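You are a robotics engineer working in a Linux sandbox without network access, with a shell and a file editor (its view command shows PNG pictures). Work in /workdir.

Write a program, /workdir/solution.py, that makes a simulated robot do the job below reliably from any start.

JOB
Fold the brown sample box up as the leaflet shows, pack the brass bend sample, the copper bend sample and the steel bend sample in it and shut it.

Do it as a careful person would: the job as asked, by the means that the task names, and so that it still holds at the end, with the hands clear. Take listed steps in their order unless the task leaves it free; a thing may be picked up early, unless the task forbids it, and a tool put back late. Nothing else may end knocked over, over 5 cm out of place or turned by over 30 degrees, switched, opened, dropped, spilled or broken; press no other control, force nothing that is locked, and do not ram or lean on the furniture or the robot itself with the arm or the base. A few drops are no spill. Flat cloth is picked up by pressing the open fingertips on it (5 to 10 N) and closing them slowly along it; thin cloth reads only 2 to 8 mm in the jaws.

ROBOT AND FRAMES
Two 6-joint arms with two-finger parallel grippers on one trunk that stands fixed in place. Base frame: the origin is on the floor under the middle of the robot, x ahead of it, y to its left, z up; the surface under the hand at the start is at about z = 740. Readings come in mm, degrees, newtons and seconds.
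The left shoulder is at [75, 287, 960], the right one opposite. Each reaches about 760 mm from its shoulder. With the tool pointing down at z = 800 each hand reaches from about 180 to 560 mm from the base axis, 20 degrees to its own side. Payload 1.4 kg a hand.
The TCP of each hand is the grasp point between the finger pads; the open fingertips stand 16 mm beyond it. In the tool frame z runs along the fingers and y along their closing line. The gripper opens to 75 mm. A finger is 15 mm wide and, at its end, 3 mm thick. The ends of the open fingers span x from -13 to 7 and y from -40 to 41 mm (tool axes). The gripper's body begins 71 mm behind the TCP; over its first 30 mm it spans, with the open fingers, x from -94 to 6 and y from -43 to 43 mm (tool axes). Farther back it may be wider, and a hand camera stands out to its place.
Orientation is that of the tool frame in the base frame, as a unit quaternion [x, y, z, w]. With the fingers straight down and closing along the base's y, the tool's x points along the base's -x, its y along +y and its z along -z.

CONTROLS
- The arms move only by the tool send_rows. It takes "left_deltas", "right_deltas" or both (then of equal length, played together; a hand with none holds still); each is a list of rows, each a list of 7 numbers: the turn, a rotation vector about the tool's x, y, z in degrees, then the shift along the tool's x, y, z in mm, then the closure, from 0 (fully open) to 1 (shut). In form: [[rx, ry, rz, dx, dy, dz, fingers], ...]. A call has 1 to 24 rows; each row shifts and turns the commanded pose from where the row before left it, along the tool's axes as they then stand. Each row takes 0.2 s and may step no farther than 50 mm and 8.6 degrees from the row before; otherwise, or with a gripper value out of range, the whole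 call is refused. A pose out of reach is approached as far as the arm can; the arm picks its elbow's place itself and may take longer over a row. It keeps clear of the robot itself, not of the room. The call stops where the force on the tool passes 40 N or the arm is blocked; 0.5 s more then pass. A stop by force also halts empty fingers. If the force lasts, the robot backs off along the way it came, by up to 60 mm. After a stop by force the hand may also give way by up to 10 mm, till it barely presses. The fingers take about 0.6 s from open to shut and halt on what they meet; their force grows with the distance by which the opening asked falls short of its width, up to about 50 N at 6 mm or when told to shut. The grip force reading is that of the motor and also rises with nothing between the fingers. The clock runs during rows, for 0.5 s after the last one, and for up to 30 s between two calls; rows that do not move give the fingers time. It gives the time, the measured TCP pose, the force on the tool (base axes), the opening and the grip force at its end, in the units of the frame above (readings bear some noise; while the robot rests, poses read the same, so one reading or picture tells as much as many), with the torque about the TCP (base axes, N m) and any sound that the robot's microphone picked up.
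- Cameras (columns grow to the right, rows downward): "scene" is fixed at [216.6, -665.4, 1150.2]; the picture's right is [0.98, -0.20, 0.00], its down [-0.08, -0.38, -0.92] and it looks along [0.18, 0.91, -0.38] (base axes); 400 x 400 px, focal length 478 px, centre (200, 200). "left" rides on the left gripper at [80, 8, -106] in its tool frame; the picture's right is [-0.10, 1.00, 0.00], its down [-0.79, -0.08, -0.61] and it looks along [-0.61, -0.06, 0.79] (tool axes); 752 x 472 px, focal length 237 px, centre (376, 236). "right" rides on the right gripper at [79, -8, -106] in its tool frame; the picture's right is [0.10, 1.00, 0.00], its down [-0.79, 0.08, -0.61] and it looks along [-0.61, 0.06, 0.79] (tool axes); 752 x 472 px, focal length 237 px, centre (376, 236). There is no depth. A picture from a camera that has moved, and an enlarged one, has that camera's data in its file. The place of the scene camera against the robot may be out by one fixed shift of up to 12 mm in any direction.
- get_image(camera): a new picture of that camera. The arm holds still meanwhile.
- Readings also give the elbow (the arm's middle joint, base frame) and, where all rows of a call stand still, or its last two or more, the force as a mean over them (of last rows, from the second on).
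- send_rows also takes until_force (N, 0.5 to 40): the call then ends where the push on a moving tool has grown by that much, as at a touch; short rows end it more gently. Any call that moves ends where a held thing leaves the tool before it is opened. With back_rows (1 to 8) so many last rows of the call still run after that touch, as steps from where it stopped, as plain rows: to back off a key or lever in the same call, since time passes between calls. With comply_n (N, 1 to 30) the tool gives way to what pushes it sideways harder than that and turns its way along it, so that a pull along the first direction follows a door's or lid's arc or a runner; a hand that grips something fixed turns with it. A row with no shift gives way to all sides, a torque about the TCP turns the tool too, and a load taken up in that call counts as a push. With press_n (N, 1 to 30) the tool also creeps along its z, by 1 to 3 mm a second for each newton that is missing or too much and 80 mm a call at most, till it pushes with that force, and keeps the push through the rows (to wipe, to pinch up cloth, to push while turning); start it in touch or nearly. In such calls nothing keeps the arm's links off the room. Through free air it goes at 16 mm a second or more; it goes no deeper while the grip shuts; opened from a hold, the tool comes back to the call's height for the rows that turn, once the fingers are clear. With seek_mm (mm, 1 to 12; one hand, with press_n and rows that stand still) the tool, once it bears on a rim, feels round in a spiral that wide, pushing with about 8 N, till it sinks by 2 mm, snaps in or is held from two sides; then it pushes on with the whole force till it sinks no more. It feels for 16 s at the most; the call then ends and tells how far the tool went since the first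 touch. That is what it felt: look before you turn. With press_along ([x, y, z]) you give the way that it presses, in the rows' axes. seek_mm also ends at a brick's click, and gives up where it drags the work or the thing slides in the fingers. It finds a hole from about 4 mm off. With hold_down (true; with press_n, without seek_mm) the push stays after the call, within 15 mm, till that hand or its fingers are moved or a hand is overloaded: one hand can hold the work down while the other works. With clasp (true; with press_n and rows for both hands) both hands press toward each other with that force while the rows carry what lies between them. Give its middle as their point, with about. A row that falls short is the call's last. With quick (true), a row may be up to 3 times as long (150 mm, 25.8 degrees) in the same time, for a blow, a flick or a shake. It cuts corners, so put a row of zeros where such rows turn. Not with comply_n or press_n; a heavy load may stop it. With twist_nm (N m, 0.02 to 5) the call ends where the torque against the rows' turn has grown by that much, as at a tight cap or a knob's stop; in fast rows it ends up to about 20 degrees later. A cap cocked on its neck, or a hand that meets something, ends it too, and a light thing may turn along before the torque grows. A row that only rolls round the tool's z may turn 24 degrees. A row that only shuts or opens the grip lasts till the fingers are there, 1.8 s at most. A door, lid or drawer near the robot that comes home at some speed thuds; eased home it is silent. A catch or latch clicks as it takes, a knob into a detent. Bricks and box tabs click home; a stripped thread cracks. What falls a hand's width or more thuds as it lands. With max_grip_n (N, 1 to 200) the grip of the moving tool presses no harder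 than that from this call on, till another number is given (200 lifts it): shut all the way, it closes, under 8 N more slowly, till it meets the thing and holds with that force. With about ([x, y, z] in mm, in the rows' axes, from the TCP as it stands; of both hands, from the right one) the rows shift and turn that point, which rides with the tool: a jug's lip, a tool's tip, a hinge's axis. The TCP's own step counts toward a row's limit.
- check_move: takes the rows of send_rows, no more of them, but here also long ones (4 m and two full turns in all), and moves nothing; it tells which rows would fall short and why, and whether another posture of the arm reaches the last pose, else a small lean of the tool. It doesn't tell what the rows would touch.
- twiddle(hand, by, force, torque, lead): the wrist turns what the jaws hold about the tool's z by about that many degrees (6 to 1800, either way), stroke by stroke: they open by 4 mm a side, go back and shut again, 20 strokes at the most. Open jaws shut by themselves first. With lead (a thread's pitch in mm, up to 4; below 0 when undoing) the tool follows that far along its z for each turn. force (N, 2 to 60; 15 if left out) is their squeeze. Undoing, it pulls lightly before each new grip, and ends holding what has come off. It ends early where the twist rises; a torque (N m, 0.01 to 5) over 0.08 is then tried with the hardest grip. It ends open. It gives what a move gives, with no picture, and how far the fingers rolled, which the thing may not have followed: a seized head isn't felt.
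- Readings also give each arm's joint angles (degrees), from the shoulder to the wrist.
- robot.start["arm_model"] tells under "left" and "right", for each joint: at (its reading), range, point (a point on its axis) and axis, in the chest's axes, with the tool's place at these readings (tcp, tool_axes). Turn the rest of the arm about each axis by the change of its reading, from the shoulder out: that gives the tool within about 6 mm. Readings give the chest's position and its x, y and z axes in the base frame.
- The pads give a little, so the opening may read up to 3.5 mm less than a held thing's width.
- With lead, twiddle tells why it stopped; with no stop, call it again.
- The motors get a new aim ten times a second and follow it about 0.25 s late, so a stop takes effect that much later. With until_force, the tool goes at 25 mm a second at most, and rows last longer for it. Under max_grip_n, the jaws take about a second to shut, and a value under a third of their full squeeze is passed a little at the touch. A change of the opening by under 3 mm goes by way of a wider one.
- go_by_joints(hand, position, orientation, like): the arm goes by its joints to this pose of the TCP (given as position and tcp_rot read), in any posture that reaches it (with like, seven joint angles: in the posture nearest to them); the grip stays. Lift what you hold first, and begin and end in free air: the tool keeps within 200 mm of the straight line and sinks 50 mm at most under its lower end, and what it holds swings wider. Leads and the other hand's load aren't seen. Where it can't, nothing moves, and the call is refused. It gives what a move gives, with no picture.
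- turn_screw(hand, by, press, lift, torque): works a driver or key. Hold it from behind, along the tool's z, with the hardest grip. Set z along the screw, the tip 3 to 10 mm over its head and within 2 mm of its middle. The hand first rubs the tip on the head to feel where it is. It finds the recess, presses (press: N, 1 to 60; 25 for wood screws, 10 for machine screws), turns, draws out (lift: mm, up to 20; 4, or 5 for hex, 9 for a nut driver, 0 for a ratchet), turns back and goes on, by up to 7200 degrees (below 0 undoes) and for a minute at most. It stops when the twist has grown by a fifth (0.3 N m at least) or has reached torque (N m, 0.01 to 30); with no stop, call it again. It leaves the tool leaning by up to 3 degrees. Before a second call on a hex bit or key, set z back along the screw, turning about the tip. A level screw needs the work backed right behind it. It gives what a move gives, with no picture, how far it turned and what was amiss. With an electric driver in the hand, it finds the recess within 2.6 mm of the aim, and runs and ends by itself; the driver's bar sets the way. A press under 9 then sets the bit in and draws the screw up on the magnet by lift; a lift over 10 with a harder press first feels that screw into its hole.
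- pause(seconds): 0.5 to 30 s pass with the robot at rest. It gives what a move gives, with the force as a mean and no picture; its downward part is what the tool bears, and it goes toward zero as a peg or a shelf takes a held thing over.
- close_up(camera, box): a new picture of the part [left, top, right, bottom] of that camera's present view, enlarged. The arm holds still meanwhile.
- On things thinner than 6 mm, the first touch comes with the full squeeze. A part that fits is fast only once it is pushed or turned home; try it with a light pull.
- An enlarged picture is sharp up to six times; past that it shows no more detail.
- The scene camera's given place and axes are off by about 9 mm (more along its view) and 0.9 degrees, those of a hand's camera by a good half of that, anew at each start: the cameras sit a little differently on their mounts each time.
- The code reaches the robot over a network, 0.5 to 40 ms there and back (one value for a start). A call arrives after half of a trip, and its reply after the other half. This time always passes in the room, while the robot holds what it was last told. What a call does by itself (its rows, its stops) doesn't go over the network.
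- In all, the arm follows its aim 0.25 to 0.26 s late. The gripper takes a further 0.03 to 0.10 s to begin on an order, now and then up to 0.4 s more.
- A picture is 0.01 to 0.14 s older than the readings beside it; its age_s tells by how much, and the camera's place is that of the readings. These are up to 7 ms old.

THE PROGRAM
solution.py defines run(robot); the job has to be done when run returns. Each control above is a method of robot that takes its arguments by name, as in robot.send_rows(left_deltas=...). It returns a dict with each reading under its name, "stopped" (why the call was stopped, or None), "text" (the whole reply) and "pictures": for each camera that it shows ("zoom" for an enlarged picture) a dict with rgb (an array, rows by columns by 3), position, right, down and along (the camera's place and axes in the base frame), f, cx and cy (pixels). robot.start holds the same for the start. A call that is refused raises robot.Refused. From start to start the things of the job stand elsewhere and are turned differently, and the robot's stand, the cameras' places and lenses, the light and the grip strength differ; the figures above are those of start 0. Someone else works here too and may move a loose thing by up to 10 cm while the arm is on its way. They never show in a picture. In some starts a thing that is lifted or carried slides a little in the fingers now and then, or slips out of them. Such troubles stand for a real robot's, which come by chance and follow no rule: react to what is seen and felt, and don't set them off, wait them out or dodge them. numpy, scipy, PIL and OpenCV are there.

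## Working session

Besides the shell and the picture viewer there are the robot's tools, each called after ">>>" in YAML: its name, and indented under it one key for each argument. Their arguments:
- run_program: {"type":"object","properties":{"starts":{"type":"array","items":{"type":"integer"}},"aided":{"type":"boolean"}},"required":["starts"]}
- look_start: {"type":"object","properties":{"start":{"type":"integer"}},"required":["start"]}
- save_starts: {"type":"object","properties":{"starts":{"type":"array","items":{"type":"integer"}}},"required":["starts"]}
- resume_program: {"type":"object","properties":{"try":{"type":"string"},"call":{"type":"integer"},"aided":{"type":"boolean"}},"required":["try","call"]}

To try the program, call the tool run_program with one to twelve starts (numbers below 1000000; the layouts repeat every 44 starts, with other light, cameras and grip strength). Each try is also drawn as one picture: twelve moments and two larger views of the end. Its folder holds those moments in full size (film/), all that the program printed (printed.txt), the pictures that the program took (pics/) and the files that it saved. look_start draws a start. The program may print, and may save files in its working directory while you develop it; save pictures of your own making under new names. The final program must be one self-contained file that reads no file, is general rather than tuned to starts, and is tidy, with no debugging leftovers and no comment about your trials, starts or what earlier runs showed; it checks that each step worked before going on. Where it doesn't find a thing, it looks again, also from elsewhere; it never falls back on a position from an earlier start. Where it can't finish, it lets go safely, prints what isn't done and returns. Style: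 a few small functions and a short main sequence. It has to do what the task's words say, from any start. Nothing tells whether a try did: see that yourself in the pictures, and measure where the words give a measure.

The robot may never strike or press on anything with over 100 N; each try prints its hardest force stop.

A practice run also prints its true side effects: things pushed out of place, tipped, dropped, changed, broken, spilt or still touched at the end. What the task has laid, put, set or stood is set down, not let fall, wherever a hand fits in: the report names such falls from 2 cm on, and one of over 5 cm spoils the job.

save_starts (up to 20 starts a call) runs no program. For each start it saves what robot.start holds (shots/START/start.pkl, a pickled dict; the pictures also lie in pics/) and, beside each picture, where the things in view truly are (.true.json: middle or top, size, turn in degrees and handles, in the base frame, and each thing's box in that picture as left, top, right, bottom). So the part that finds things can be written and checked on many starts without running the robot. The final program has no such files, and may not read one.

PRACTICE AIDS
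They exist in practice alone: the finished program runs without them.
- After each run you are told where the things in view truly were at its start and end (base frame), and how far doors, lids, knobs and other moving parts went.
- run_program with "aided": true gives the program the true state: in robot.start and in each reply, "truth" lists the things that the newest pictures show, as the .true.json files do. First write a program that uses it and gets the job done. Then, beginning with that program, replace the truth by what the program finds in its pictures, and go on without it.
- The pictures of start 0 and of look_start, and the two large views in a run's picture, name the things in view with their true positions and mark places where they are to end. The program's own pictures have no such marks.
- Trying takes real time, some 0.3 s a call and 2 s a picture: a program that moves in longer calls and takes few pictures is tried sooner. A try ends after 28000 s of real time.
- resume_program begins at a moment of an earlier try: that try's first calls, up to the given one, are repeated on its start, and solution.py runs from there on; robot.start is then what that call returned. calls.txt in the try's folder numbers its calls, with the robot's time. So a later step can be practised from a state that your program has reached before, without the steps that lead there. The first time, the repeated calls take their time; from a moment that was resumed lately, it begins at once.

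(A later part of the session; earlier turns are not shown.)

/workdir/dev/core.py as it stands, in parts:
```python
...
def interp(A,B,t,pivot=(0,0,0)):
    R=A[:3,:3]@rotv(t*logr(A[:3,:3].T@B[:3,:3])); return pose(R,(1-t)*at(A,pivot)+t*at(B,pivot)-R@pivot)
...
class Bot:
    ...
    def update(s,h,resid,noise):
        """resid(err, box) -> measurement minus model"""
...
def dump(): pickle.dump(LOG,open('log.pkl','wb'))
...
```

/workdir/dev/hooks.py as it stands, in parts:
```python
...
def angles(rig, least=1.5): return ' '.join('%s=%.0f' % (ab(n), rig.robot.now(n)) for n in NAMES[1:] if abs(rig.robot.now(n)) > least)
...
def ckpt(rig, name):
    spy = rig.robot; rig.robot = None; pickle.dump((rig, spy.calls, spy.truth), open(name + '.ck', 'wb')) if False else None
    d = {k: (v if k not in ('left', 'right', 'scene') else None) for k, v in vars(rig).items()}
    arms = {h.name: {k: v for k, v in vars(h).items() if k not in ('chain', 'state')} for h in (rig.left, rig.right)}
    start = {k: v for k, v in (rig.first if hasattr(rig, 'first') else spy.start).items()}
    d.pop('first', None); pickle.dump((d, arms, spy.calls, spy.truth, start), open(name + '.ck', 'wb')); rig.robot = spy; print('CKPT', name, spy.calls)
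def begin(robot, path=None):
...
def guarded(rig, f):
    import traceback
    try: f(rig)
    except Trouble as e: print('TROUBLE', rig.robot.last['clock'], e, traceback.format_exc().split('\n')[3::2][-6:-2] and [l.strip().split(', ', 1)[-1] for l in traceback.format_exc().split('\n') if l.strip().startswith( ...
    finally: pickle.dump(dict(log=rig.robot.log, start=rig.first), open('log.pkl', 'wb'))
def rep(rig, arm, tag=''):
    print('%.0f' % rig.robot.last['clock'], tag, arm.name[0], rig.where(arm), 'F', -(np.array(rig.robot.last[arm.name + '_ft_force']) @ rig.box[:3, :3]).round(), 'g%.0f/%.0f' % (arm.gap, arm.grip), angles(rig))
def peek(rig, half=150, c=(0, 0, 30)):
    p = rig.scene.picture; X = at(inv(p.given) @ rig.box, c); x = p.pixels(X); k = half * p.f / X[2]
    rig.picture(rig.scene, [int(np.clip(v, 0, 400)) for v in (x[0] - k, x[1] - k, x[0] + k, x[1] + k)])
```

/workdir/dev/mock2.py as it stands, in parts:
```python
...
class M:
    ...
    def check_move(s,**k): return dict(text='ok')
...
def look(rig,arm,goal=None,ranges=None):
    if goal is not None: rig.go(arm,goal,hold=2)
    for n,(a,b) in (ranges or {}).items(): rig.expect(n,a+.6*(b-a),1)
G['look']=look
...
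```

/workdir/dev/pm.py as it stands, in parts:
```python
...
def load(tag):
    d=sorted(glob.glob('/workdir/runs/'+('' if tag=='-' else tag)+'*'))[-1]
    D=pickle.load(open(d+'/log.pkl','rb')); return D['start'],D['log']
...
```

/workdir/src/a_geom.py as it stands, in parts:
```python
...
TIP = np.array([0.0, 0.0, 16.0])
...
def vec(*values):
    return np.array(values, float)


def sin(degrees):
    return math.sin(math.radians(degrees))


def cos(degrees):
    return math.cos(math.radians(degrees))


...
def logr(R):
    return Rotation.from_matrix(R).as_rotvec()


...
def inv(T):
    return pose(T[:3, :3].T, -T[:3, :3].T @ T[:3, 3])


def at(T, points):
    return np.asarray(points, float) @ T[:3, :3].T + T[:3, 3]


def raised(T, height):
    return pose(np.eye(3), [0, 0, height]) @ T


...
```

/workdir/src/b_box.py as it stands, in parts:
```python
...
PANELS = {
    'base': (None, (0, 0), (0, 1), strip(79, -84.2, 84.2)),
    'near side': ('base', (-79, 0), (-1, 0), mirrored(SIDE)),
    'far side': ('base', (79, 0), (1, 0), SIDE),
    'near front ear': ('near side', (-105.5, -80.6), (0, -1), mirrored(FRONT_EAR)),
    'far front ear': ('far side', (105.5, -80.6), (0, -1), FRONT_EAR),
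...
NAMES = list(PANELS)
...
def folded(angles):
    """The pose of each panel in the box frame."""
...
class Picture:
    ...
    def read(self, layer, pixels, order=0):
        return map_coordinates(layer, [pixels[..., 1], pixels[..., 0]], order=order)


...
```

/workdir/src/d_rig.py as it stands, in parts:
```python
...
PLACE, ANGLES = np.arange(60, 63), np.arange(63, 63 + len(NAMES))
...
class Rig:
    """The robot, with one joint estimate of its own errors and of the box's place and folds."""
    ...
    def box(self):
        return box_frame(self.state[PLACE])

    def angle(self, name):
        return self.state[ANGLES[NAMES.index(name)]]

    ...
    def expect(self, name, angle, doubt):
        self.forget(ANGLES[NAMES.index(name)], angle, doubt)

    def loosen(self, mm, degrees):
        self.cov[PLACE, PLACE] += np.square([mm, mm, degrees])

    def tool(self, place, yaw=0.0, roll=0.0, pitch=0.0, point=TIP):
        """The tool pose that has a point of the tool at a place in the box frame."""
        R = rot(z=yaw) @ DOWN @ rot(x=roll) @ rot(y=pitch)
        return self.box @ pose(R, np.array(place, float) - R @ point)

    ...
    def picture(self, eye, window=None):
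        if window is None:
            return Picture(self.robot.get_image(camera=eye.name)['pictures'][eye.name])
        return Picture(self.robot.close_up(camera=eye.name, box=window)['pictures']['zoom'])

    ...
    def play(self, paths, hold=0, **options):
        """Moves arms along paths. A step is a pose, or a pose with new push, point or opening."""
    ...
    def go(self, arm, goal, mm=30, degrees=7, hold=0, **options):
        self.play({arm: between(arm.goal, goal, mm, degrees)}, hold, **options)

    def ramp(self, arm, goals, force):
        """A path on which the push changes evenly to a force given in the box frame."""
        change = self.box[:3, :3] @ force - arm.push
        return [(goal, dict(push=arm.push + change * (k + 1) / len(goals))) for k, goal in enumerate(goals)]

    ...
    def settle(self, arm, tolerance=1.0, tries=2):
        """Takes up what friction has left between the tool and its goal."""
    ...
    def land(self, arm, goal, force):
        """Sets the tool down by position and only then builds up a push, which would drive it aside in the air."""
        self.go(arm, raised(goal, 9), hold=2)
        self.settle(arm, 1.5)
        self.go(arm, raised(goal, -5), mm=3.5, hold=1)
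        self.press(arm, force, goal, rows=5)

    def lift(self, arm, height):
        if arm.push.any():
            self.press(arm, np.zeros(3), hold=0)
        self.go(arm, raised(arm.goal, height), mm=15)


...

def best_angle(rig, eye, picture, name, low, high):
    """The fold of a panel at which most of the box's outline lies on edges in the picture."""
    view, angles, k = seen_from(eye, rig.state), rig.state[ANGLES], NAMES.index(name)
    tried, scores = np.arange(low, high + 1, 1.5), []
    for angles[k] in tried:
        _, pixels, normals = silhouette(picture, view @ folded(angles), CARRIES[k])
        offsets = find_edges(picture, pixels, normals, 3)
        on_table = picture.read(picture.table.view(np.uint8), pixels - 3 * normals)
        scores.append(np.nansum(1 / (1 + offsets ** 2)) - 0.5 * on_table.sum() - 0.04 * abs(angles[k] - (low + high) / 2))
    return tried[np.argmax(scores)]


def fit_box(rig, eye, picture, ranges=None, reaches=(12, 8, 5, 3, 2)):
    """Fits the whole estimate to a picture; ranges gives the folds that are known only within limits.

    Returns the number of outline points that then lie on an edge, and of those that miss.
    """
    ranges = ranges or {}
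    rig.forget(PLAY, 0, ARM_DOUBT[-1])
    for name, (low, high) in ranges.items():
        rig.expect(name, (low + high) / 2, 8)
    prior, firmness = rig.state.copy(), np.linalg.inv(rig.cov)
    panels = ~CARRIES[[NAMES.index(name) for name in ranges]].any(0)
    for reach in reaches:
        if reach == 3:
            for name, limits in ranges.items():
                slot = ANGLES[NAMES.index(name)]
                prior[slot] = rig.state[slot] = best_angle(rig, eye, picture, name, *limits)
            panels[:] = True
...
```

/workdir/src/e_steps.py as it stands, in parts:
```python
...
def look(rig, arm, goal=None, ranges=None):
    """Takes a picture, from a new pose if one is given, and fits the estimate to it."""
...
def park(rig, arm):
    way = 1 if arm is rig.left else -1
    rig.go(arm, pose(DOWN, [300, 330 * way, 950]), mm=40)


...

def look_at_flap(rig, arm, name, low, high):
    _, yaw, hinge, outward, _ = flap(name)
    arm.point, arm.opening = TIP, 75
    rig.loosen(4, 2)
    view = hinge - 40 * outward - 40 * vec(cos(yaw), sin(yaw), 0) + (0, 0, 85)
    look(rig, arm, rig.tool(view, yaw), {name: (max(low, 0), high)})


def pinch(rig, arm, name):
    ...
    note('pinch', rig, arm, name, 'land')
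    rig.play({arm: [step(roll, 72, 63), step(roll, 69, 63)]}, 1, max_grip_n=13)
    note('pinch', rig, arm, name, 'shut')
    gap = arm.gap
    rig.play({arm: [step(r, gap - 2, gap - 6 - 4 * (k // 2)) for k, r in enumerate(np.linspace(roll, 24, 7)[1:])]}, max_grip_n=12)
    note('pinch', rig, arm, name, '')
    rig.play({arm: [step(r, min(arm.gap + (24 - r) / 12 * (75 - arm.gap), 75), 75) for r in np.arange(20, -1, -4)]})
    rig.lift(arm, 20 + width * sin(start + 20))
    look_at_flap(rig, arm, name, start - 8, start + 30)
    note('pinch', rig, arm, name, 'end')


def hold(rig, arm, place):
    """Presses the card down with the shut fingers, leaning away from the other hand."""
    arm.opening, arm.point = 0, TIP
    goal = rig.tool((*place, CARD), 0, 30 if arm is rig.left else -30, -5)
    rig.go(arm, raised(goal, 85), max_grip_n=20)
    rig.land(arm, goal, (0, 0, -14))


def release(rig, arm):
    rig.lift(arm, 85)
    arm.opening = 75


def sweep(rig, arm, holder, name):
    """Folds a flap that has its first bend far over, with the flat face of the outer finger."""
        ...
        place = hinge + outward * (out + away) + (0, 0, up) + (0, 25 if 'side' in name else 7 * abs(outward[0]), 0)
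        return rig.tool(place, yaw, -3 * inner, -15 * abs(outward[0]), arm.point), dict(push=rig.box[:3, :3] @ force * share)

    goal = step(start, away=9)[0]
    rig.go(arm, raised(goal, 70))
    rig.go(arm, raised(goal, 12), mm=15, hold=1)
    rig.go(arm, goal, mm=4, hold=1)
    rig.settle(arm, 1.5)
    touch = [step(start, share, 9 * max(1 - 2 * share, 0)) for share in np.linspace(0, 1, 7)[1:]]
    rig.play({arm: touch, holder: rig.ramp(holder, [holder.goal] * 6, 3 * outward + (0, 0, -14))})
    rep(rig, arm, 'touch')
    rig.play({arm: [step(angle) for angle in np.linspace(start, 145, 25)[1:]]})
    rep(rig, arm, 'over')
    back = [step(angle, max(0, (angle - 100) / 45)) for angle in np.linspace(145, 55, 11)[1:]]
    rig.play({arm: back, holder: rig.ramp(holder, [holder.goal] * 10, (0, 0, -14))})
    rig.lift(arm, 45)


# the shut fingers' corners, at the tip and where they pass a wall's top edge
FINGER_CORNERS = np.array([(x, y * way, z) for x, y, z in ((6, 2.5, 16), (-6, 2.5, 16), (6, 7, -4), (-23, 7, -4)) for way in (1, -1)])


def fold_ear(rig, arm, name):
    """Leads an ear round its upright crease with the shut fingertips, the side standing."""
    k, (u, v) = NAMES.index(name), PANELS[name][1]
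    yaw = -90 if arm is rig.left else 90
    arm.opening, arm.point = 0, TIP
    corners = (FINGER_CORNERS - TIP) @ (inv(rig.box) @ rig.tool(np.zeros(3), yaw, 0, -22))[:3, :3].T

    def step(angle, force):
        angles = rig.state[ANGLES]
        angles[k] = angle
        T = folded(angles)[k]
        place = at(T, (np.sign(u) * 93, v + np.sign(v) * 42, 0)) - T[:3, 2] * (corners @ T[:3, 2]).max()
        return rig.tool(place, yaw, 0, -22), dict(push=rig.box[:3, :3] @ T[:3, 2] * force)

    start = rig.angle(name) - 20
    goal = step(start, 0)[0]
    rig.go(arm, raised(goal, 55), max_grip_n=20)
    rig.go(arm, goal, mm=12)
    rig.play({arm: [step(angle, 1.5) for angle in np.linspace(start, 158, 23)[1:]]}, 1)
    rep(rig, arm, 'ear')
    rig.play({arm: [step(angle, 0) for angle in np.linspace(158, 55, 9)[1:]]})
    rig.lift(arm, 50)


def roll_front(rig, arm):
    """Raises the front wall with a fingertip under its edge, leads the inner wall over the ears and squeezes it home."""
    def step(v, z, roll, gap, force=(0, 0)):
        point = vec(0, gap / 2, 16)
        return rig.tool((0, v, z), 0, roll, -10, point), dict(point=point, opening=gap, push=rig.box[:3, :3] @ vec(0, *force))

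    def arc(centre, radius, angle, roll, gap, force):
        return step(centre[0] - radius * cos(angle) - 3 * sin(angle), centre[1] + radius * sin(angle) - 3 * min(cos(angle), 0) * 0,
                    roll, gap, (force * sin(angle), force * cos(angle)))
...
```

```bash
cd /workdir && python3 - <<'E'
s=open('src/e_steps.py').read()
i=s.index('def roll_front')
s=s[:i]+'''def on_arc(centre, radius, angle, force):
    """Where a fingertip stands behind a panel that swings up toward the lid, and how it pushes."""
    way = vec(0, sin(angle), cos(angle))
    return vec(0, centre[0] - radius * cos(angle), centre[1] + radius * sin(angle)) - 1.5 * way, force * way


def scoop_front(rig, arm):
    """Slips a fingertip under the slightly raised front edge and bends the front wall half up."""
    arm.opening, arm.point = 75, vec(0, -37.5, 16)

    def step(place, force, roll=-50):
        return rig.tool(place, 0, roll, -10, arm.point), dict(push=rig.box[:3, :3] @ force)

    goal = step((0, -201, 1.5), np.zeros(3))[0]
    rig.go(arm, raised(goal, 70))
    rig.go(arm, raised(goal, 8), mm=15, hold=1)
    rig.go(arm, goal, mm=3, hold=1)
    rig.settle(arm)
    rep(rig, arm, 'front')
    rig.play({arm: [step((0, v, 1.5), vec(0, 1.5, 0)) for v in np.linspace(-201, -176, 7)[1:]]}, 1)
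    rep(rig, arm, 'under')
    rig.play({arm: [step(*on_arc((-84.2, 3), 90, angle, 2.5), -50 + angle / 4) for angle in np.linspace(0, 70, 13)[1:]]})
    rep(rig, arm, 'up')
    rig.play({arm: [step(*on_arc((-84.2, 3), 90 + max(0, 50 - angle), angle, 0), -50 + angle / 4) for angle in np.linspace(70, 15, 8)[1:]]})
    rig.lift(arm, 70)


def roll_front(rig, arm):
    """Raises the front wall, leads the inner wall over the ears and squeezes it home."""
    def step(place, force, roll, gap):
        point = vec(0, gap / 2 + 2.5, 16)
        return rig.tool(place, 0, roll, -10, point), dict(point=point, opening=gap, push=rig.box[:3, :3] @ force)

    start = rig.angle('front wall') - 12
    goal, changes = step(*on_arc((-84.2, 1.5), 120, start, 0), -45, 0)
    vars(arm).update(changes)
    rig.go(arm, raised(goal, 60), max_grip_n=20)
    rig.go(arm, goal, mm=12)
    rig.play({arm: [step(*on_arc((-84.2, 1.5), radius, start, 0), -45, 0) for radius in (110, 100, 92, 92)]})
    rep(rig, arm, 'under')
    for part in np.split(np.linspace(0, 1, 13)[1:], 2):
        rig.play({arm: [step(*on_arc((-84.2, 1.5), 92, start + (95 - start) * t, min(3, 12 * t)), -45 + 17 * t, 0) for t in part]})
        rep(rig, arm, 'up')
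    peek(rig); rig.picture(rig.left)
    for part in np.split(np.linspace(0, 1, 13)[1:], 3):
        rig.play({arm: [step(*on_arc((-80, 53), 39, 95 + 85 * t, 5.5), -28 + 8 * t, min(52, 120 * t)) for t in part]})
        rep(rig, arm, 'over')
    peek(rig); rig.picture(rig.left)
    for part in np.split(np.linspace(0, 1, 13)[1:], 3):
        rig.play({arm: [step((0, -41 - 4 * t, 54 - 39 * t), vec(0, 0, -6 + 4 * t), -20 + 20 * t, 52 - 12 * t) for t in part]})
        rep(rig, arm, 'down')
    peek(rig); rig.picture(rig.left)
    for gaps in ((34, 28, 22), (16, 10), (4, 0)):
        rig.play({arm: [(step((0, -84 + max(gap, 10), 15), np.zeros(3), 0, max(gap, 10))[0], dict(opening=gap, push=np.zeros(3))) for gap in gaps]}, 2, max_grip_n=50)
        rep(rig, arm, 'shut')
    peek(rig); rig.picture(rig.left)
    rig.play({arm: [step((0, -64, 15), np.zeros(3), 0, 30)]}, 2)
    rig.lift(arm, 70)
    rep(rig, arm, 'free')
    peek(rig); rig.picture(rig.left)
'''
open('src/e_steps.py','w').write(s)
E
cat > dev/x6.py <<'E'
def job(rig):
    L, R = rig.left, rig.right
    for name, u in (('near side', 25), ('far side', -25)):
        park(rig, L); hold(rig, R, (u, -45))
        sweep(rig, L, R, name); park(rig, L); release(rig, R); park(rig, R)
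        rig.loosen(5, 4); look_at_flap(rig, L, name, 40, 100); print('seen', rig.angle(name), rig.state[PLACE], angles(rig))
    ckpt(rig, 'sides')
    hold(rig, L, (0, 20))
    rig.loosen(3, 2); look(rig, R, rig.tool((0, -110, 90), 70))
    for name in ('near front ear', 'far front ear'):
        fold_ear(rig, R, name); rep(rig, R, 'end')
        rig.loosen(3, 2); R.opening = 75; side = PANELS[name][0]
        look(rig, R, rig.tool((0, -110, 90), 70), {side: (45, 90), name: (50, 110)}); print('seen', rig.angle(side), rig.angle(name), rig.state[PLACE])
    ckpt(rig, 'ears')
    scoop_front(rig, R); R.point = TIP
    look(rig, R, rig.tool((-30, -150, 100), 0, -10, -10), {'front wall': (0, 60)}); print('seen', rig.angle('front wall'), angles(rig))
    ckpt(rig, 'scooped')
    roll_front(rig, R)
def run(robot): guarded(begin(robot, '047_start13/front'), job)
E
sh dev/mk2 x6 13 60 | tail -2 | cut -c1-150
```

```text
158 free r [-54.8  50.6 126.1] F [ 1. -0.  1.] g30/5 NS=13 FS=15 WT=3 IW=3 NW=18 FW=16 T=14
time 158.10000000000005
```

>>> resume_program:
  try: "047_start13"
  call: 354
  aided: true

```text
start 13: the program ran to its end; ended at 429 s after 148 calls; force stops 1, the hardest at 40 N; side effects: sample box is still touched; picture: runs/048_start13/film.png
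truly, at the start (base frame, mm): brown sample box middle [410.0, 108.0, 742.0], turned -9.0 degrees; brass bend sample middle [328.0, -221.0, 749.0], turned 119.0 degrees; brown sample box inside top [411.0, 110.0, 743.0], turned -9.0 degrees; copper bend sample middle [410.0, -242.0, 749.0], turned 131.0 degrees; steel bend sample middle [470.0, -155.0, 749.0], turned -16.0 degrees; brown sample box left front ear middle [289.0, 16.0, 742.0], turned to 0.0 degrees (shut 90.0, open 0.0); brown sample box left side middle [307.0, 125.0, 742.0], turned to -0.0 degrees (shut 90.0, open 0.0); brown sample box front wall middle [393.0, 0.0, 742.0], turned to 0.0 degrees (shut 90.0, open 0.0); brown sample box wall top middle [388.0, -29.0, 742.0], turned to 0.0 degrees (shut 90.0, open 0.0); brown sample box inner wall middle [383.0, -57.0, 742.0], turned to 0.0 degrees (shut 90.0, open 0.0); brown sample box left back ear middle [325.0, 233.0, 742.0], turned to -0.0 degrees (shut 90.0, open 0.0); brown sample box back wall middle [428.0, 216.0, 742.0], turned to -0.1 degrees (shut 90.0, open 0.0); brown sample box right front ear middle [496.0, -17.0, 742.0], turned to 0.0 degrees (shut 90.0, open 0.0); brown sample box right side middle [514.0, 91.0, 742.0], turned to -0.0 degrees (shut 90.0, open 0.0); brown sample box left lid wing middle [353.0, 338.0, 741.0], turned to 0.0 degrees (shut 90.0, open 0.0); brown sample box right back ear middle [531.0, 199.0, 742.0], turned to -0.0 degrees (shut 90.0, open 0.0)
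truly, at the end (base frame, mm): brown sample box middle [378.0, 126.0, 741.0], turned 2.0 degrees; brass bend sample middle [328.0, -221.0, 749.0], turned 119.0 degrees; brown sample box inside top [377.0, 128.0, 743.0], turned 2.0 degrees; copper bend sample middle [410.0, -242.0, 749.0], turned 131.0 degrees; steel bend sample middle [470.0, -155.0, 749.0], turned -16.0 degrees; brown sample box inner wall middle [384.0, -38.0, 755.0], turned to 3.7 degrees (shut 90.0, open 0.0); brown sample box wall top middle [383.0, -12.0, 743.0], turned to 21.1 degrees (shut 90.0, open 0.0); brown sample box back wall middle [373.0, 236.0, 741.0], turned to 0.0 degrees (shut 90.0, open 0.0); brown sample box front wall middle [382.0, 17.0, 742.0], turned to 0.6 degrees (shut 90.0, open 0.0); brown sample box left side middle [290.0, 123.0, 766.0], turned to 71.5 degrees (shut 90.0, open 0.0); brown sample box right side middle [481.0, 130.0, 749.0], turned to 17.3 degrees (shut 90.0, open 0.0); brown sample box left back ear middle [286.0, 232.0, 766.0], turned to -0.7 degrees (shut 90.0, open 0.0); brown sample box left front ear middle [295.0, 13.0, 766.0], turned to 0.6 degrees (shut 90.0, open 0.0); brown sample box right back ear middle [476.0, 240.0, 749.0], turned to 0.1 degrees (shut 90.0, open 0.0); brown sample box right front ear middle [485.0, 20.0, 749.0], turned to -1.0 degrees (shut 90.0, open 0.0); brown sample box lid middle [369.0, 340.0, 742.0], turned to -0.0 degrees (shut 90.0, open 0.0)
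truly, parts that move: brown sample box left front ear turns from 90 (shut) to 0 (open) degrees: 0 at the start, -6.5 to 10.2 on the way, 0.6 at the end; brown sample box left side turns from 90 (shut) to 0 (open) degrees: -0 at the start, -0 to 138.4 on the way, 71.5 at the end; brown sample box front wall turns from 90 (shut) to 0 (open) degrees: 0 at the start, -0.4 to 1.9 on the way, 0.6 at the end; brown sample box wall top turns from 90 (shut) to 0 (open) degrees: 0 at the start, 0 to 21.1 on the way, 21.1 at the end; brown sample box inner wall turns from 90 (shut) to 0 (open) degrees: 0 at the start, 0 to 18.1 on the way, 3.7 at the end; brown sample box left back ear turns from 90 (shut) to 0 (open) degrees: -0 at the start, -6.5 to -0 on the way, -0.7 at the end; brown sample box back wall turns from 90 (shut) to 0 (open) degrees: -0.1 at the start, -0.1 to 0.1 on the way, 0 at the end; brown sample box right front ear turns from 90 (shut) to 0 (open) degrees: 0 at the start, -1 to 0.1 on the way, -1 at the end
290 touch l [-125.7   27.3    1.4] F [11. -2. -4.] g75/2 NS=13 FS=15 WT=3 IW=3 NW=18 FW=16 T=14
295 over l [-44.5  25.6  28.8] F [ 7. -1. -9.] g75/2 NS=138 FS=15 NFE=-6 NBE=-6 WT=3 IW=3 NW=18 FW=16 T=14
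seen 72.44669334625469 [383.8 121.7 -10. ] NS=72 FS=15 WT=3 IW=3 NW=18 FW=16 T=14
336 touch l [120.8  26.4   2.4] F [-10.   0.   0.] g75/2 NS=71 FS=15 WT=3 IW=3 NW=18 FW=16 T=14
342 over l [54.2 30.9 23.1] F [-7. -1. -2.] g75/1 NS=71 FS=92 WT=3 IW=3 NW=18 FW=16 T=14
seen 52.111970749998804 [364.8 122.7  -2.3] NS=71 FS=48 WT=3 IW=3 NW=18 FW=16 T=14
CKPT sides 438
381 ear r [-82.3 -53.8  16.9] F [ 3.  4. -2.] g0/17 NS=101 FS=47 NFE=10 WT=2 IW=3 NW=18 FW=16 T=14
384 end r [ -64.  -115.5   72.2] F [0. 1. 2.] g0/16 NS=72 FS=47 WT=2 IW=3 NW=18 FW=16 T=14
seen 71.74838432148968 69.71642287171822 [371.3 121.2   2. ]
396 ear r [ 80.5 -41.9  22.6] F [ 5.  4. -0.] g0/40 NS=72 FS=17 WT=2 IW=3 NW=18 FW=16 T=14
400 end r [  73.4 -125.    72.4] F [1. 0. 2.] g0/41 NS=72 FS=17 WT=2 IW=3 NW=18 FW=16 T=14
  look right (72, 30) [ 1.5 -1.8  0.2] [369.9 122.9   2. ]
  look right (72, 30) [-6.3 -1.7  0.2] [368.5 123.    2. ]
seen 57.09198955108146 80.0 [368.5 123.    2. ]
CKPT ears 475
412 front r [   1.7 -199.5    3. ] F [-2. -2.  0.] g75/0 NS=72 FS=17 WT=2 IW=3 NW=18 FW=16 T=14
414 under r [  -0.3 -177.4    2.4] F [ 1.  3. -1.] g75/0 NS=72 FS=17 FW=2 WT=4 IW=5 NW=18 FW=16 T=14
416 up r [   3.  -101.2   94.5] F [ 3.  2. -0.] g75/0 NS=72 FS=17 WT=21 IW=4 NW=18 FW=16 T=14
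  look right (85, 82) [ 0.7 -1.3  0.3] [367.9 124.2   2. ]
  look right (85, 82) [ 1.2 -6.3  0.2] [367.7 128.8   1.9]
seen 4.235341052863054 NS=72 FS=17 WT=21 IW=4 NW=18 FW=16 T=14
CKPT scooped 496
!! 429.4 [('stopped', 'stopped in row 4 (right hand): the force on the tool passed its limit at 40 N (the readings are from after the stop); the commanded pose is now the measured one'), ('stopped in row 4 (right hand)', 'the force on the tool passed its limit at 40 N (the readings are from after the stop); the commanded pose is now the measured one')]
TROUBLE 429.4 stopped: stopped in row 4 (right hand): the force on the tool passed its limit at 40 N (the readings are from after the stop); the commanded pose is now the measured one ['line 966, in job', 'line 858, in roll_front', 'line 481, in play']
```

```bash
cd /workdir
python3 - <<'E'
s=open('src/d_rig.py').read()
s=s.replace("def best_angle(rig, eye, picture, name, low, high):","def best_angle(rig, eye, picture, name, low, likely, high):")
s=s.replace("abs(angles[k] - (low + high) / 2))","abs(angles[k] - likely))")
s=s.replace("""    for name, (low, high) in ranges.items():
        rig.expect(name, (low + high) / 2, 8)""","""    for name, (_, likely, _) in ranges.items():
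        rig.expect(name, likely, 8)""")
s=s.replace("ranges gives the folds that are known only within limits.","ranges gives the least, likely and most of uncertain folds.")
open('src/d_rig.py','w').write(s)
s=open('src/e_steps.py').read()
s=s.replace("def look_at_flap(rig, arm, name, low, high):","def look_at_flap(rig, arm, name, limits):").replace("{name: (max(low, 0), high)})","{name: limits})")
s=s.replace("look_at_flap(rig, arm, name, start - 8, start + 30)","look_at_flap(rig, arm, name, (0, start, start + 30))")
s=s.replace("rig.land(arm, goal, (0, 0, -14))","rig.land(arm, goal, (0, 0, -16))")
i=s.index("    touch = [step(start, share"); j=s.index("def on_arc")
s=s[:i]+'''    touch = [step(start, share, 9 * max(1 - 2 * share, 0)) for share in np.linspace(0, 1, 7)[1:]]
    rig.play({arm: touch, holder: rig.ramp(holder, [holder.goal] * 6, (5.5 + 1.5 * outward[0]) * outward + (0, 0, -16))})
    rig.play({arm: [step(angle) for angle in np.linspace(start, 65, 11)[1:]]}, 1)
    rep(rig, arm, 'half')
    rig.loosen(10, 4)
    look(rig, arm, ranges={name: (0, 65, 95)})
    print('  seen', rig.angle(name), rig.state[PLACE])
    reached = rig.angle(name)
    if reached > 40:
        over = [step(angle) for angle in np.linspace(reached, 145, 15)[1:]]
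        rig.play({arm: over, holder: rig.ramp(holder, [holder.goal] * 14, (3.5 + 1.5 * outward[0]) * outward + (0, 0, -16))}, 1)
        reached = 145
    rep(rig, arm, 'over')
    back = [step(angle, max(0, 1 - (reached - angle) / 45), 0.08 * (reached - angle)) for angle in np.linspace(reached, 0.4 * reached, 11)[1:]]
    rig.play({arm: back, holder: rig.ramp(holder, [holder.goal] * 10, (0, 0, -16))})
    rig.lift(arm, 55)


def fold_ear(rig, arm, name, most):
    """Leads an ear round its upright crease with the shut fingertips, which touch it near its free end only."""
    k, (side, (u, v), _, _) = NAMES.index(name), PANELS[name]
    arm.opening, arm.point = 0, TIP

    def step(angle, force):
        angles = rig.state[ANGLES]
        angles[k], angles[NAMES.index(side)] = angle, min(rig.angle(side) + 10, 90)
        T = folded(angles)[k]
        place = at(T, (np.sign(u) * 102, v + np.sign(v) * 47, -5))
        pitch = np.interp(angle, [0, 140], [-30, -5] if u < 0 else [8, -30])
        return rig.tool(place, 0, np.sign(v) * 45, pitch), dict(push=rig.box[:3, :3] @ T[:3, 2] * force)

    start = rig.angle(name) - 25
    goal = step(start, 0)[0]
    rig.go(arm, raised(goal, 65), max_grip_n=20)
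    rig.go(arm, goal, mm=12)
    rig.play({arm: [step(angle, 3) for angle in np.linspace(start, most, 21)[1:]]}, 1)
    rep(rig, arm, 'ear')
    rig.play({arm: [step(angle, 0) for angle in np.linspace(most, 45, 9)[1:]]})
    rig.lift(arm, 60)


'''+s[j:]
s=s.replace("start = rig.angle('front wall') - 12","start = max(rig.angle('front wall') - 10, 4)")
open('src/e_steps.py','w').write(s)
s=open('dev/mock2.py').read()
s=s.replace("for n,(a,b) in (ranges or {}).items(): rig.expect(n,a+.6*(b-a),1)","for n,(a,m,b) in (ranges or {}).items(): rig.expect(n,max(m,15),1)")
open('dev/mock2.py','w').write(s)
E
cat > dev/x6.py <<'E'
def job(rig):
    L, R = rig.left, rig.right
    park(rig, L); hold(rig, R, (-5, -45))
    for name in ('near side', 'far side'):
        sweep(rig, L, R, name); L.point = TIP
        rig.loosen(5, 4); look(rig, L, rig.tool((0, 50, 105), -90, 0, -15), {name: (0, 70, 100)}); print('seen', rig.angle(name), rig.state[PLACE], angles(rig))
    park(rig, L); release(rig, R); park(rig, R)
    ckpt(rig, 'sides')
    assert rig.angle('far side') > 60
    hold(rig, L, (0, 20))
    rig.loosen(3, 2); look(rig, R, rig.tool((0, -110, 90), 70))
    for name in ('near front ear', 'far front ear'):
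        fold_ear(rig, R, name, 135); rep(rig, R, 'end')
        rig.loosen(3, 2); R.opening = 75; side = PANELS[name][0]
        look(rig, R, rig.tool((0, -110, 90), 70), {side: (10, 70, 90), name: (0, 70, 110)}); print('seen', rig.angle(side), rig.angle(name), rig.state[PLACE])
    ckpt(rig, 'ears')
    assert rig.angle('far front ear') > 45 and rig.angle('near front ear') > 45
    scoop_front(rig, R); R.point = TIP
    look(rig, R, rig.tool((-30, -150, 100), 0, -10, -10), {'front wall': (0, 25, 60)}); print('seen', rig.angle('front wall'), angles(rig))
    ckpt(rig, 'scooped')
    assert rig.angle('front wall') > 12
    roll_front(rig, R)
def run(robot): guarded(begin(robot, '047_start13/front'), job)
E
sed -i 's/    except Trouble as e:/    except (Trouble, AssertionError) as e:/' dev/hooks.py; sh dev/mk2 x6 13 60 | tail -2 | cut -c1-150
```

```text
138 free r [-54.8  50.6 126.1] F [ 1. -0.  1.] g30/5 NS=13 FS=15 WT=3 IW=3 NW=18 FW=16 T=14
time 138.00000000000006
```

>>> resume_program:
  try: "047_start13"
  call: 354
  aided: true

```text
start 13: the program ran to its end; ended at 349 s after 86 calls; force stops 0; side effects: sample box is still touched; picture: runs/049_start13/film.png
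truly, at the start (base frame, mm): brown sample box middle [410.0, 108.0, 742.0], turned -9.0 degrees; brass bend sample middle [328.0, -221.0, 749.0], turned 119.0 degrees; brown sample box inside top [411.0, 110.0, 743.0], turned -9.0 degrees; copper bend sample middle [410.0, -242.0, 749.0], turned 131.0 degrees; steel bend sample middle [470.0, -155.0, 749.0], turned -16.0 degrees; brown sample box left front ear middle [289.0, 16.0, 742.0], turned to 0.0 degrees (shut 90.0, open 0.0); brown sample box left side middle [307.0, 125.0, 742.0], turned to -0.0 degrees (shut 90.0, open 0.0); brown sample box front wall middle [393.0, 0.0, 742.0], turned to 0.0 degrees (shut 90.0, open 0.0); brown sample box wall top middle [388.0, -29.0, 742.0], turned to 0.0 degrees (shut 90.0, open 0.0); brown sample box inner wall middle [383.0, -57.0, 742.0], turned to 0.0 degrees (shut 90.0, open 0.0); brown sample box left back ear middle [325.0, 233.0, 742.0], turned to -0.0 degrees (shut 90.0, open 0.0); brown sample box back wall middle [428.0, 216.0, 742.0], turned to -0.1 degrees (shut 90.0, open 0.0); brown sample box right front ear middle [496.0, -17.0, 742.0], turned to 0.0 degrees (shut 90.0, open 0.0); brown sample box right side middle [514.0, 91.0, 742.0], turned to -0.0 degrees (shut 90.0, open 0.0); brown sample box left lid wing middle [353.0, 338.0, 741.0], turned to 0.0 degrees (shut 90.0, open 0.0); brown sample box right back ear middle [531.0, 199.0, 742.0], turned to -0.0 degrees (shut 90.0, open 0.0)
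truly, at the end (base frame, mm): brown sample box middle [388.0, 123.0, 741.0], turned -8.0 degrees; brass bend sample middle [328.0, -221.0, 749.0], turned 119.0 degrees; brown sample box inside top [388.0, 125.0, 743.0], turned -8.0 degrees; copper bend sample middle [410.0, -242.0, 749.0], turned 131.0 degrees; steel bend sample middle [470.0, -155.0, 749.0], turned -16.0 degrees; brown sample box back wall middle [403.0, 232.0, 741.0], turned to 0.1 degrees (shut 90.0, open 0.0); brown sample box left front ear middle [287.0, 26.0, 766.0], turned to -0.9 degrees (shut 90.0, open 0.0); brown sample box right side middle [473.0, 111.0, 766.0], turned to 74.0 degrees (shut 90.0, open 0.0); brown sample box left side middle [302.0, 135.0, 766.0], turned to 72.6 degrees (shut 90.0, open 0.0); brown sample box right back ear middle [488.0, 220.0, 766.0], turned to -1.1 degrees (shut 90.0, open 0.0); brown sample box left back ear middle [316.0, 243.0, 766.0], turned to -0.9 degrees (shut 90.0, open 0.0); brown sample box front wall middle [373.0, 14.0, 742.0], turned to 0.0 degrees (shut 90.0, open 0.0); brown sample box wall top middle [370.0, -14.0, 742.0], turned to 2.7 degrees (shut 90.0, open 0.0); brown sample box inner wall middle [366.0, -43.0, 744.0], turned to 3.1 degrees (shut 90.0, open 0.0); brown sample box right front ear middle [459.0, 2.0, 766.0], turned to -1.1 degrees (shut 90.0, open 0.0); brown sample box lid middle [417.0, 335.0, 742.0], turned to -0.1 degrees (shut 90.0, open 0.0)
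truly, parts that move: brown sample box left front ear turns from 90 (shut) to 0 (open) degrees: 0 at the start, -10.2 to 0 on the way, -0.9 at the end; brown sample box left side turns from 90 (shut) to 0 (open) degrees: -0 at the start, -0 to 140.2 on the way, 72.6 at the end; brown sample box front wall turns from 90 (shut) to 0 (open) degrees: 0 at the start, 0 to 0.1 on the way, 0 at the end; brown sample box wall top turns from 90 (shut) to 0 (open) degrees: 0 at the start, 0 to 2.7 on the way, 2.7 at the end; brown sample box inner wall turns from 90 (shut) to 0 (open) degrees: 0 at the start, 0 to 3.1 on the way, 3.1 at the end; brown sample box left back ear turns from 90 (shut) to 0 (open) degrees: -0 at the start, -10.2 to -0 on the way, -0.9 at the end; brown sample box back wall turns from 90 (shut) to 0 (open) degrees: -0.1 at the start, -0.1 to 0.1 on the way, 0.1 at the end; brown sample box right front ear turns from 90 (shut) to 0 (open) degrees: 0 at the start, -7.1 to 0.1 on the way, -1.1 at the end
293 half l [-105.1   27.3   31.7] F [ 9. -1. -1.] g75/2 NS=53 FS=15 WT=3 IW=3 NW=18 FW=16 T=14
  seen 51.40617047435701 [385.9 125.5  -9.1]
297 over l [-51.2  20.8  28.8] F [  7.   0. -10.] g75/2 NS=140 FS=15 NFE=-10 NBE=-10 WT=3 IW=3 NW=18 FW=16 T=14
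seen 73.98293700149739 [382.5 123.1  -9. ] NS=73 FS=15 WT=3 IW=3 NW=18 FW=16 T=14
313 half l [97.  25.4 34.8] F [-10.  -1.  -2.] g75/2 NS=73 FS=62 WT=3 IW=3 NW=18 FW=16 T=14
  seen 61.705782635350346 [375.9 121.6  -8.1]
317 over l [49.1 24.8 30.4] F [-6. -1. -7.] g75/2 NS=73 FS=138 FFE=-7 FBE=-7 WT=3 IW=3 NW=18 FW=16 T=14
seen 74.56513317908201 [380.2 123.3  -7.7] NS=73 FS=74 WT=3 IW=3 NW=18 FW=16 T=14
CKPT sides 422
TROUBLE 349.3 right hand would fall short: row 1, 2, 3, 4, 5, 6 (row 1: the arm would meet the robot's body; short by 6.0 mm and 0.0 degrees; no clear posture reaches the last pose from here; it does with the tool  ['line 964, in job', 'line 816, in fold_ear', 'line 484, in go']
```

```bash
cd /workdir && cat > dev/x7.py <<'E'
import re
def ask(robot, paths):
    call = {}
    for arm, poses in paths.items():
        T, rows = arm.reading, []
        for G in poses:
            S = inv(T) @ G; rows.append(np.r_[np.degrees(logr(S[:3, :3])), S[:3, 3], 1.0].tolist()); T = G
        call[arm.name + '_deltas'] = rows
    return robot.check_move(**call)['text']
def run(robot):
    rig = Rig(robot); L, R = rig.left, rig.right
    park(rig, L); park(rig, R); rig.state[PLACE] = 0; rng = np.random.default_rng(0); out = []
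    t0 = time.time()
    for n in range(160):
        arm = (L, R)[n % 2]; s = 1 if arm is L else -1
        yaw = rng.choice([0, 0, -90 * s]); roll = rng.uniform(-25, 25) if yaw else s * rng.uniform(0, 50); pitch = rng.uniform(-40, 5)
        y, z = rng.uniform(-100, 150) + (120 if arm is L else 0), rng.uniform(-60, 80)
        P = [rig.tool((400, y, 120), yaw, roll, pitch)] + [rig.tool((x, y, z), yaw, roll, pitch) for x in np.linspace(380, 160, 23)]
        out.append((arm.name, P, ask(robot, {arm: P})))
    print(time.time() - t0); pickle.dump(out, open('body.pkl', 'wb')); out = []
    for arm in (L, R): arm.opening = 0
    rig.play({L: [L.goal] * 4, R: [R.goal] * 4})
    for n in range(300):
        def ori(s):
            yaw = rng.choice([0, 0, -90 * s]); return (yaw, rng.uniform(-20, 20), rng.uniform(-35, 10)) if yaw else (0, s * rng.uniform(-10, 45), rng.uniform(-30, 5))
        a, b = ori(1), ori(-1); x, z = 400 + rng.uniform(-90, 50), 40 + rng.uniform(-40, 60)
        PR = [rig.tool((390, 10, 40), *b)] * 24
        PL = [rig.tool((x, 330, z), *a)] + [rig.tool((x, y, z), *a) for y in np.linspace(250, -14, 23)]
        out.append((PL, PR[0], ask(robot, {L: PL, R: PR})))
    print(time.time() - t0); pickle.dump(out, open('arms.pkl', 'wb'))
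E
sh dev/mk2 x7
```

```text
(no output)
```

>>> run_program:
  starts: [13]
  aided: true

```text
start 13: the program ran to its end; ended at 20 s after 466 calls; force stops 0; side effects: none; picture: runs/050_start13/film.png
truly, at the start (base frame, mm): brown sample box middle [410.0, 108.0, 742.0], turned -9.0 degrees; brass bend sample middle [328.0, -221.0, 749.0], turned 119.0 degrees; brown sample box inside top [411.0, 110.0, 743.0], turned -9.0 degrees; copper bend sample middle [410.0, -242.0, 749.0], turned 131.0 degrees; steel bend sample middle [470.0, -155.0, 749.0], turned -16.0 degrees; brown sample box left front ear middle [289.0, 16.0, 742.0], turned to 0.0 degrees (shut 90.0, open 0.0); brown sample box left side middle [307.0, 125.0, 742.0], turned to -0.0 degrees (shut 90.0, open 0.0); brown sample box front wall middle [393.0, 0.0, 742.0], turned to 0.0 degrees (shut 90.0, open 0.0); brown sample box wall top middle [388.0, -29.0, 742.0], turned to 0.0 degrees (shut 90.0, open 0.0); brown sample box inner wall middle [383.0, -57.0, 742.0], turned to 0.0 degrees (shut 90.0, open 0.0); brown sample box left back ear middle [325.0, 233.0, 742.0], turned to -0.0 degrees (shut 90.0, open 0.0); brown sample box back wall middle [428.0, 216.0, 742.0], turned to -0.1 degrees (shut 90.0, open 0.0); brown sample box right front ear middle [496.0, -17.0, 742.0], turned to 0.0 degrees (shut 90.0, open 0.0); brown sample box right side middle [514.0, 91.0, 742.0], turned to -0.0 degrees (shut 90.0, open 0.0); brown sample box left lid wing middle [353.0, 338.0, 741.0], turned to 0.0 degrees (shut 90.0, open 0.0); brown sample box right back ear middle [531.0, 199.0, 742.0], turned to -0.0 degrees (shut 90.0, open 0.0)
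truly, at the end (base frame, mm): brown sample box middle [410.0, 108.0, 742.0], turned -9.0 degrees; brass bend sample middle [328.0, -221.0, 749.0], turned 119.0 degrees; brown sample box inside top [411.0, 110.0, 743.0], turned -9.0 degrees; copper bend sample middle [410.0, -242.0, 749.0], turned 131.0 degrees; steel bend sample middle [470.0, -155.0, 749.0], turned -16.0 degrees; brown sample box left lid wing middle [353.0, 338.0, 741.0], turned to 0.0 degrees (shut 90.0, open 0.0); brown sample box left back ear middle [325.0, 233.0, 742.0], turned to -0.0 degrees (shut 90.0, open 0.0); brown sample box lid middle [445.0, 320.0, 741.0], turned to 0.1 degrees (shut 90.0, open 0.0); brown sample box back wall middle [428.0, 216.0, 742.0], turned to -0.1 degrees (shut 90.0, open 0.0); brown sample box lid flap middle [461.0, 418.0, 741.0], turned to -0.0 degrees (shut 90.0, open 0.0); brown sample box left side middle [307.0, 125.0, 742.0], turned to -0.0 degrees (shut 90.0, open 0.0); brown sample box right lid wing middle [539.0, 308.0, 741.0], turned to 0.0 degrees (shut 90.0, open 0.0); brown sample box right back ear middle [531.0, 199.0, 742.0], turned to -0.0 degrees (shut 90.0, open 0.0); brown sample box inner wall middle [383.0, -57.0, 742.0], turned to 0.0 degrees (shut 90.0, open 0.0); brown sample box left front ear middle [289.0, 16.0, 742.0], turned to 0.0 degrees (shut 90.0, open 0.0); brown sample box wall top middle [388.0, -29.0, 742.0], turned to 0.0 degrees (shut 90.0, open 0.0)
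truly, parts that move: brown sample box left front ear turns from 90 (shut) to 0 (open) degrees: 0 at the start, 0 to 0 on the way, 0 at the end; brown sample box left side turns from 90 (shut) to 0 (open) degrees: -0 at the start, -0 to -0 on the way, -0 at the end; brown sample box front wall turns from 90 (shut) to 0 (open) degrees: 0 at the start, 0 to 0 on the way, 0 at the end; brown sample box wall top turns from 90 (shut) to 0 (open) degrees: 0 at the start, 0 to 0 on the way, 0 at the end; brown sample box inner wall turns from 90 (shut) to 0 (open) degrees: 0 at the start, 0 to 0 on the way, 0 at the end; brown sample box left back ear turns from 90 (shut) to 0 (open) degrees: -0 at the start, -0 to -0 on the way, -0 at the end; brown sample box back wall turns from 90 (shut) to 0 (open) degrees: -0.1 at the start, -0.1 to -0.1 on the way, -0.1 at the end; brown sample box right front ear turns from 90 (shut) to 0 (open) degrees: 0 at the start, 0 to 0 on the way, 0 at the end
71.52003693580627
211.63631105422974
```

```bash
cd /workdir && cat > dev/bodyfit.py <<'E'
import pickle,re,glob,collections
for f in sorted(glob.glob('/workdir/src/[a-b]_*.py')): exec(open(f).read())
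np.set_printoptions(precision=0,suppress=True,linewidth=200)
D=pickle.load(open('runs/050_start13/body.pkl','rb'))
print(D[0][2][:400]); C=collections.Counter(); rows=[]
for name,P,t in D:
    m=re.search(r'\(row (\d+): ([^;]*); short by ([\d.]+) mm and ([\d.]+)',t)
    C[m.group(2) if m else 'ok']+=1
    if m and 'body' in m.group(2):
        k=int(m.group(1))-1; T=P[k].copy(); T[0,3]+=float(m.group(3)); s=1 if name=='left' else -1
        rows.append((name[0],k,at(T,TIP),at(T,(80,8*s,-106)),at(T,(-44,0,-186)),at(T,(-44,0,-86)),m.group(3),m.group(4)))
print(C)
for r in sorted(rows,key=lambda r:r[3][2])[::3]: print(*r)
E
python3 dev/bodyfit.py
```

```text
left hand would fall short: row 17, 18, 19, 20, 21, 22, 23, 24 (row 17: the arm would meet the robot's body; short by 5.0 mm and 0.0 degrees; no clear posture reaches the last pose from here)
Counter({"the arm would meet the robot's body": 148, 'joint 4 at its end (1 is at the shoulder)': 11, "the arm can't take that pose from this posture": 1})
l 7 [329. 234. 685.] [189. 268. 712.] [233. 354. 823.] [297. 304. 765.] 9.0 0.0
l 6 [335.  66. 714.] [196. 104. 739.] [243. 201. 840.] [305. 144. 787.] 5.0 0.0
r 12 [276. 125. 692.] [162.  75. 768.] [255.  27. 873.] [286.  72. 790.] 6.0 0.0
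l 8 [315.  41. 725.] [180.  75. 770.] [238. 135. 892.] [294.  95. 820.] 5.0 0.0
r 10 [294. -35. 714.] [ 186. -114.  773.] [ 285. -190.  851.] [ 311. -117.  787.] 4.0 0.0
r 9 [311. -50. 693.] [191. -62. 776.] [277. -60. 896.] [314. -55. 804.] 11.0 0.0
l 20 [199. 226. 738.] [223. 364. 779.] [264. 316. 913.] [237. 254. 839.] 9.0 0.0
r 9 [307.  16. 711.] [196. -47. 782.] [ 292. -107.  877.] [321. -50. 800.] 7.0 0.0
l 17 [231. 151. 692.] [214. 262. 786.] [177. 165. 891.] [202. 137. 799.] 11.0 0.0
r 14 [259. 116. 718.] [258. -12. 788.] [233.  59. 915.] [244. 106. 828.] 9.0 0.0
l 10 [302. 119. 708.] [184. 134. 793.] [271. 135. 912.] [307. 128. 819.] 12.0 0.0
r 9 [313. -68. 731.] [ 198. -131.  796.] [ 290. -197.  891.] [ 322. -137.  817.] 13.0 0.0
l 9 [312. 209. 741.] [185. 254. 796.] [257. 316. 909.] [304. 269. 834.] 12.0 0.0
l 15 [250. 219. 712.] [231. 336. 798.] [188. 246. 908.] [217. 212. 818.] 10.0 0.0
l 12 [279. 256. 698.] [182. 290. 802.] [293. 305. 898.] [308. 281. 802.] 9.0 0.0
l 11 [285. 260. 732.] [182. 333. 804.] [287. 395. 888.] [307. 331. 814.] 5.0 0.0
l 12 [282. 207. 703.] [182. 228. 807.] [290. 232. 908.] [307. 220. 810.] 12.0 0.0
l 9 [313. 222. 743.] [184. 237. 810.] [254. 242. 940.] [302. 233. 853.] 13.0 0.0
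l 7 [324.  51. 774.] [185.  75. 813.] [232. 118. 947.] [295.  90. 874.] 4.0 0.0
r 17 [227.  80. 775.] [244. -59. 815.] [264. -15. 954.] [249.  49. 879.] 7.0 0.0
r 11 [290. -79. 729.] [ 195. -145.  819.] [ 308. -189.  904.] [ 321. -136.  820.] 10.0 0.0
l 10 [296. 126. 767.] [183. 200. 823.] [277. 279. 905.] [307. 208. 841.] 6.0 0.0
l 9 [306.  38. 747.] [186.  53. 828.] [270.  55. 950.] [308.  48. 857.] 6.0 0.0
r 9 [305. -16. 735.] [199. -51. 829.] [302. -73. 933.] [324. -46. 840.] 5.0 0.0
l 16 [238. 110. 761.] [233. 238. 832.] [202. 165. 957.] [218. 118. 870.] 8.0 0.0
l 12 [281. 112. 761.] [182. 190. 835.] [291. 251. 914.] [308. 185. 840.] 11.0 0.0
r 15 [247.  40. 720.] [249. -47. 837.] [237.  71. 924.] [242.  78. 825.] 7.0 0.0
l 8 [315. 164. 791.] [185. 207. 842.] [252. 272. 956.] [302. 225. 884.] 5.0 0.0
l 15 [252. 109. 760.] [176. 203. 843.] [303. 250. 903.] [300. 180. 832.] 12.0 0.0
r 11 [291. -78. 735.] [196. -92. 845.] [309. -89. 941.] [322. -84. 842.] 11.0 0.0
r 19 [213. -82. 802.] [ 237. -219.  846.] [ 273. -168.  980.] [ 248. -108.  904.] 13.0 0.0
l 18 [216.  67. 774.] [230. 192. 849.] [232. 115. 975.] [225.  71. 885.] 6.0 0.0
l 10 [294. 211. 766.] [176. 220. 852.] [265. 213. 971.] [300. 212. 877.] 4.0 0.0
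l 14 [256. 244. 762.] [170. 317. 855.] [290. 359. 930.] [295. 303. 848.] 6.0 0.0
r 6 [341.  57. 810.] [205.  33. 858.] [260.  -2. 991.] [318.  23. 913.] 11.0 0.0
l 9 [308. 263. 806.] [176. 295. 859.] [239. 343. 984.] [292. 308. 906.] 8.0 0.0
l 13 [265. 229. 786.] [166. 306. 862.] [276. 365. 941.] [292. 300. 867.] 5.0 0.0
r 13 [270.  10. 762.] [177. -36. 866.] [292. -59. 956.] [303. -26. 862.] 10.0 0.0
r 20 [203.   3. 766.] [100. -14. 868.] [204. -16. 972.] [225.  -7. 874.] 13.0 0.0
l 19 [204.  68. 801.] [226. 195. 869.] [243. 122. 997.] [226.  76. 909.] 4.0 0.0
l 23 [170.  63. 762.] [ 85.  98. 875.] [205. 110. 960.] [209.  87. 863.] 10.0 0.0
r 22 [181. -71. 782.] [ 105. -150.  879.] [ 232. -188.  945.] [ 228. -130.  864.] 11.0 0.0
r 17 [226. -43. 789.] [ 246. -154.  882.] [252. -58. 993.] [240. -30. 898.] 6.0 0.0
l 23 [171. 124. 783.] [ 81. 182. 882.] [199. 215. 966.] [207. 171. 877.] 11.0 0.0
l 20 [199. 126. 803.] [229. 240. 889.] [ 249.  147. 1002.] [226. 116. 910.] 9.0 0.0
l 22 [180.  41. 797.] [ 76.  69. 896.] [181.  82. 999.] [202.  62. 903.] 10.0 0.0
r 18 [218.  11. 810.] [245. -99. 902.] [ 260.   -2. 1012.] [240.  25. 918.] 8.0 0.0
l 22 [176.  70. 812.] [ 76. 105. 913.] [ 185.  123. 1011.] [202.  98. 916.] 6.0 0.0
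r 21 [189.  21. 820.] [ 93. -17. 923.] [ 205.  -36. 1018.] [219.  -9. 923.] 9.0 0.0
l 19 [213. 211. 808.] [218. 289. 932.] [ 208.  164. 1009.] [211. 166. 909.] 13.0 0.0
```

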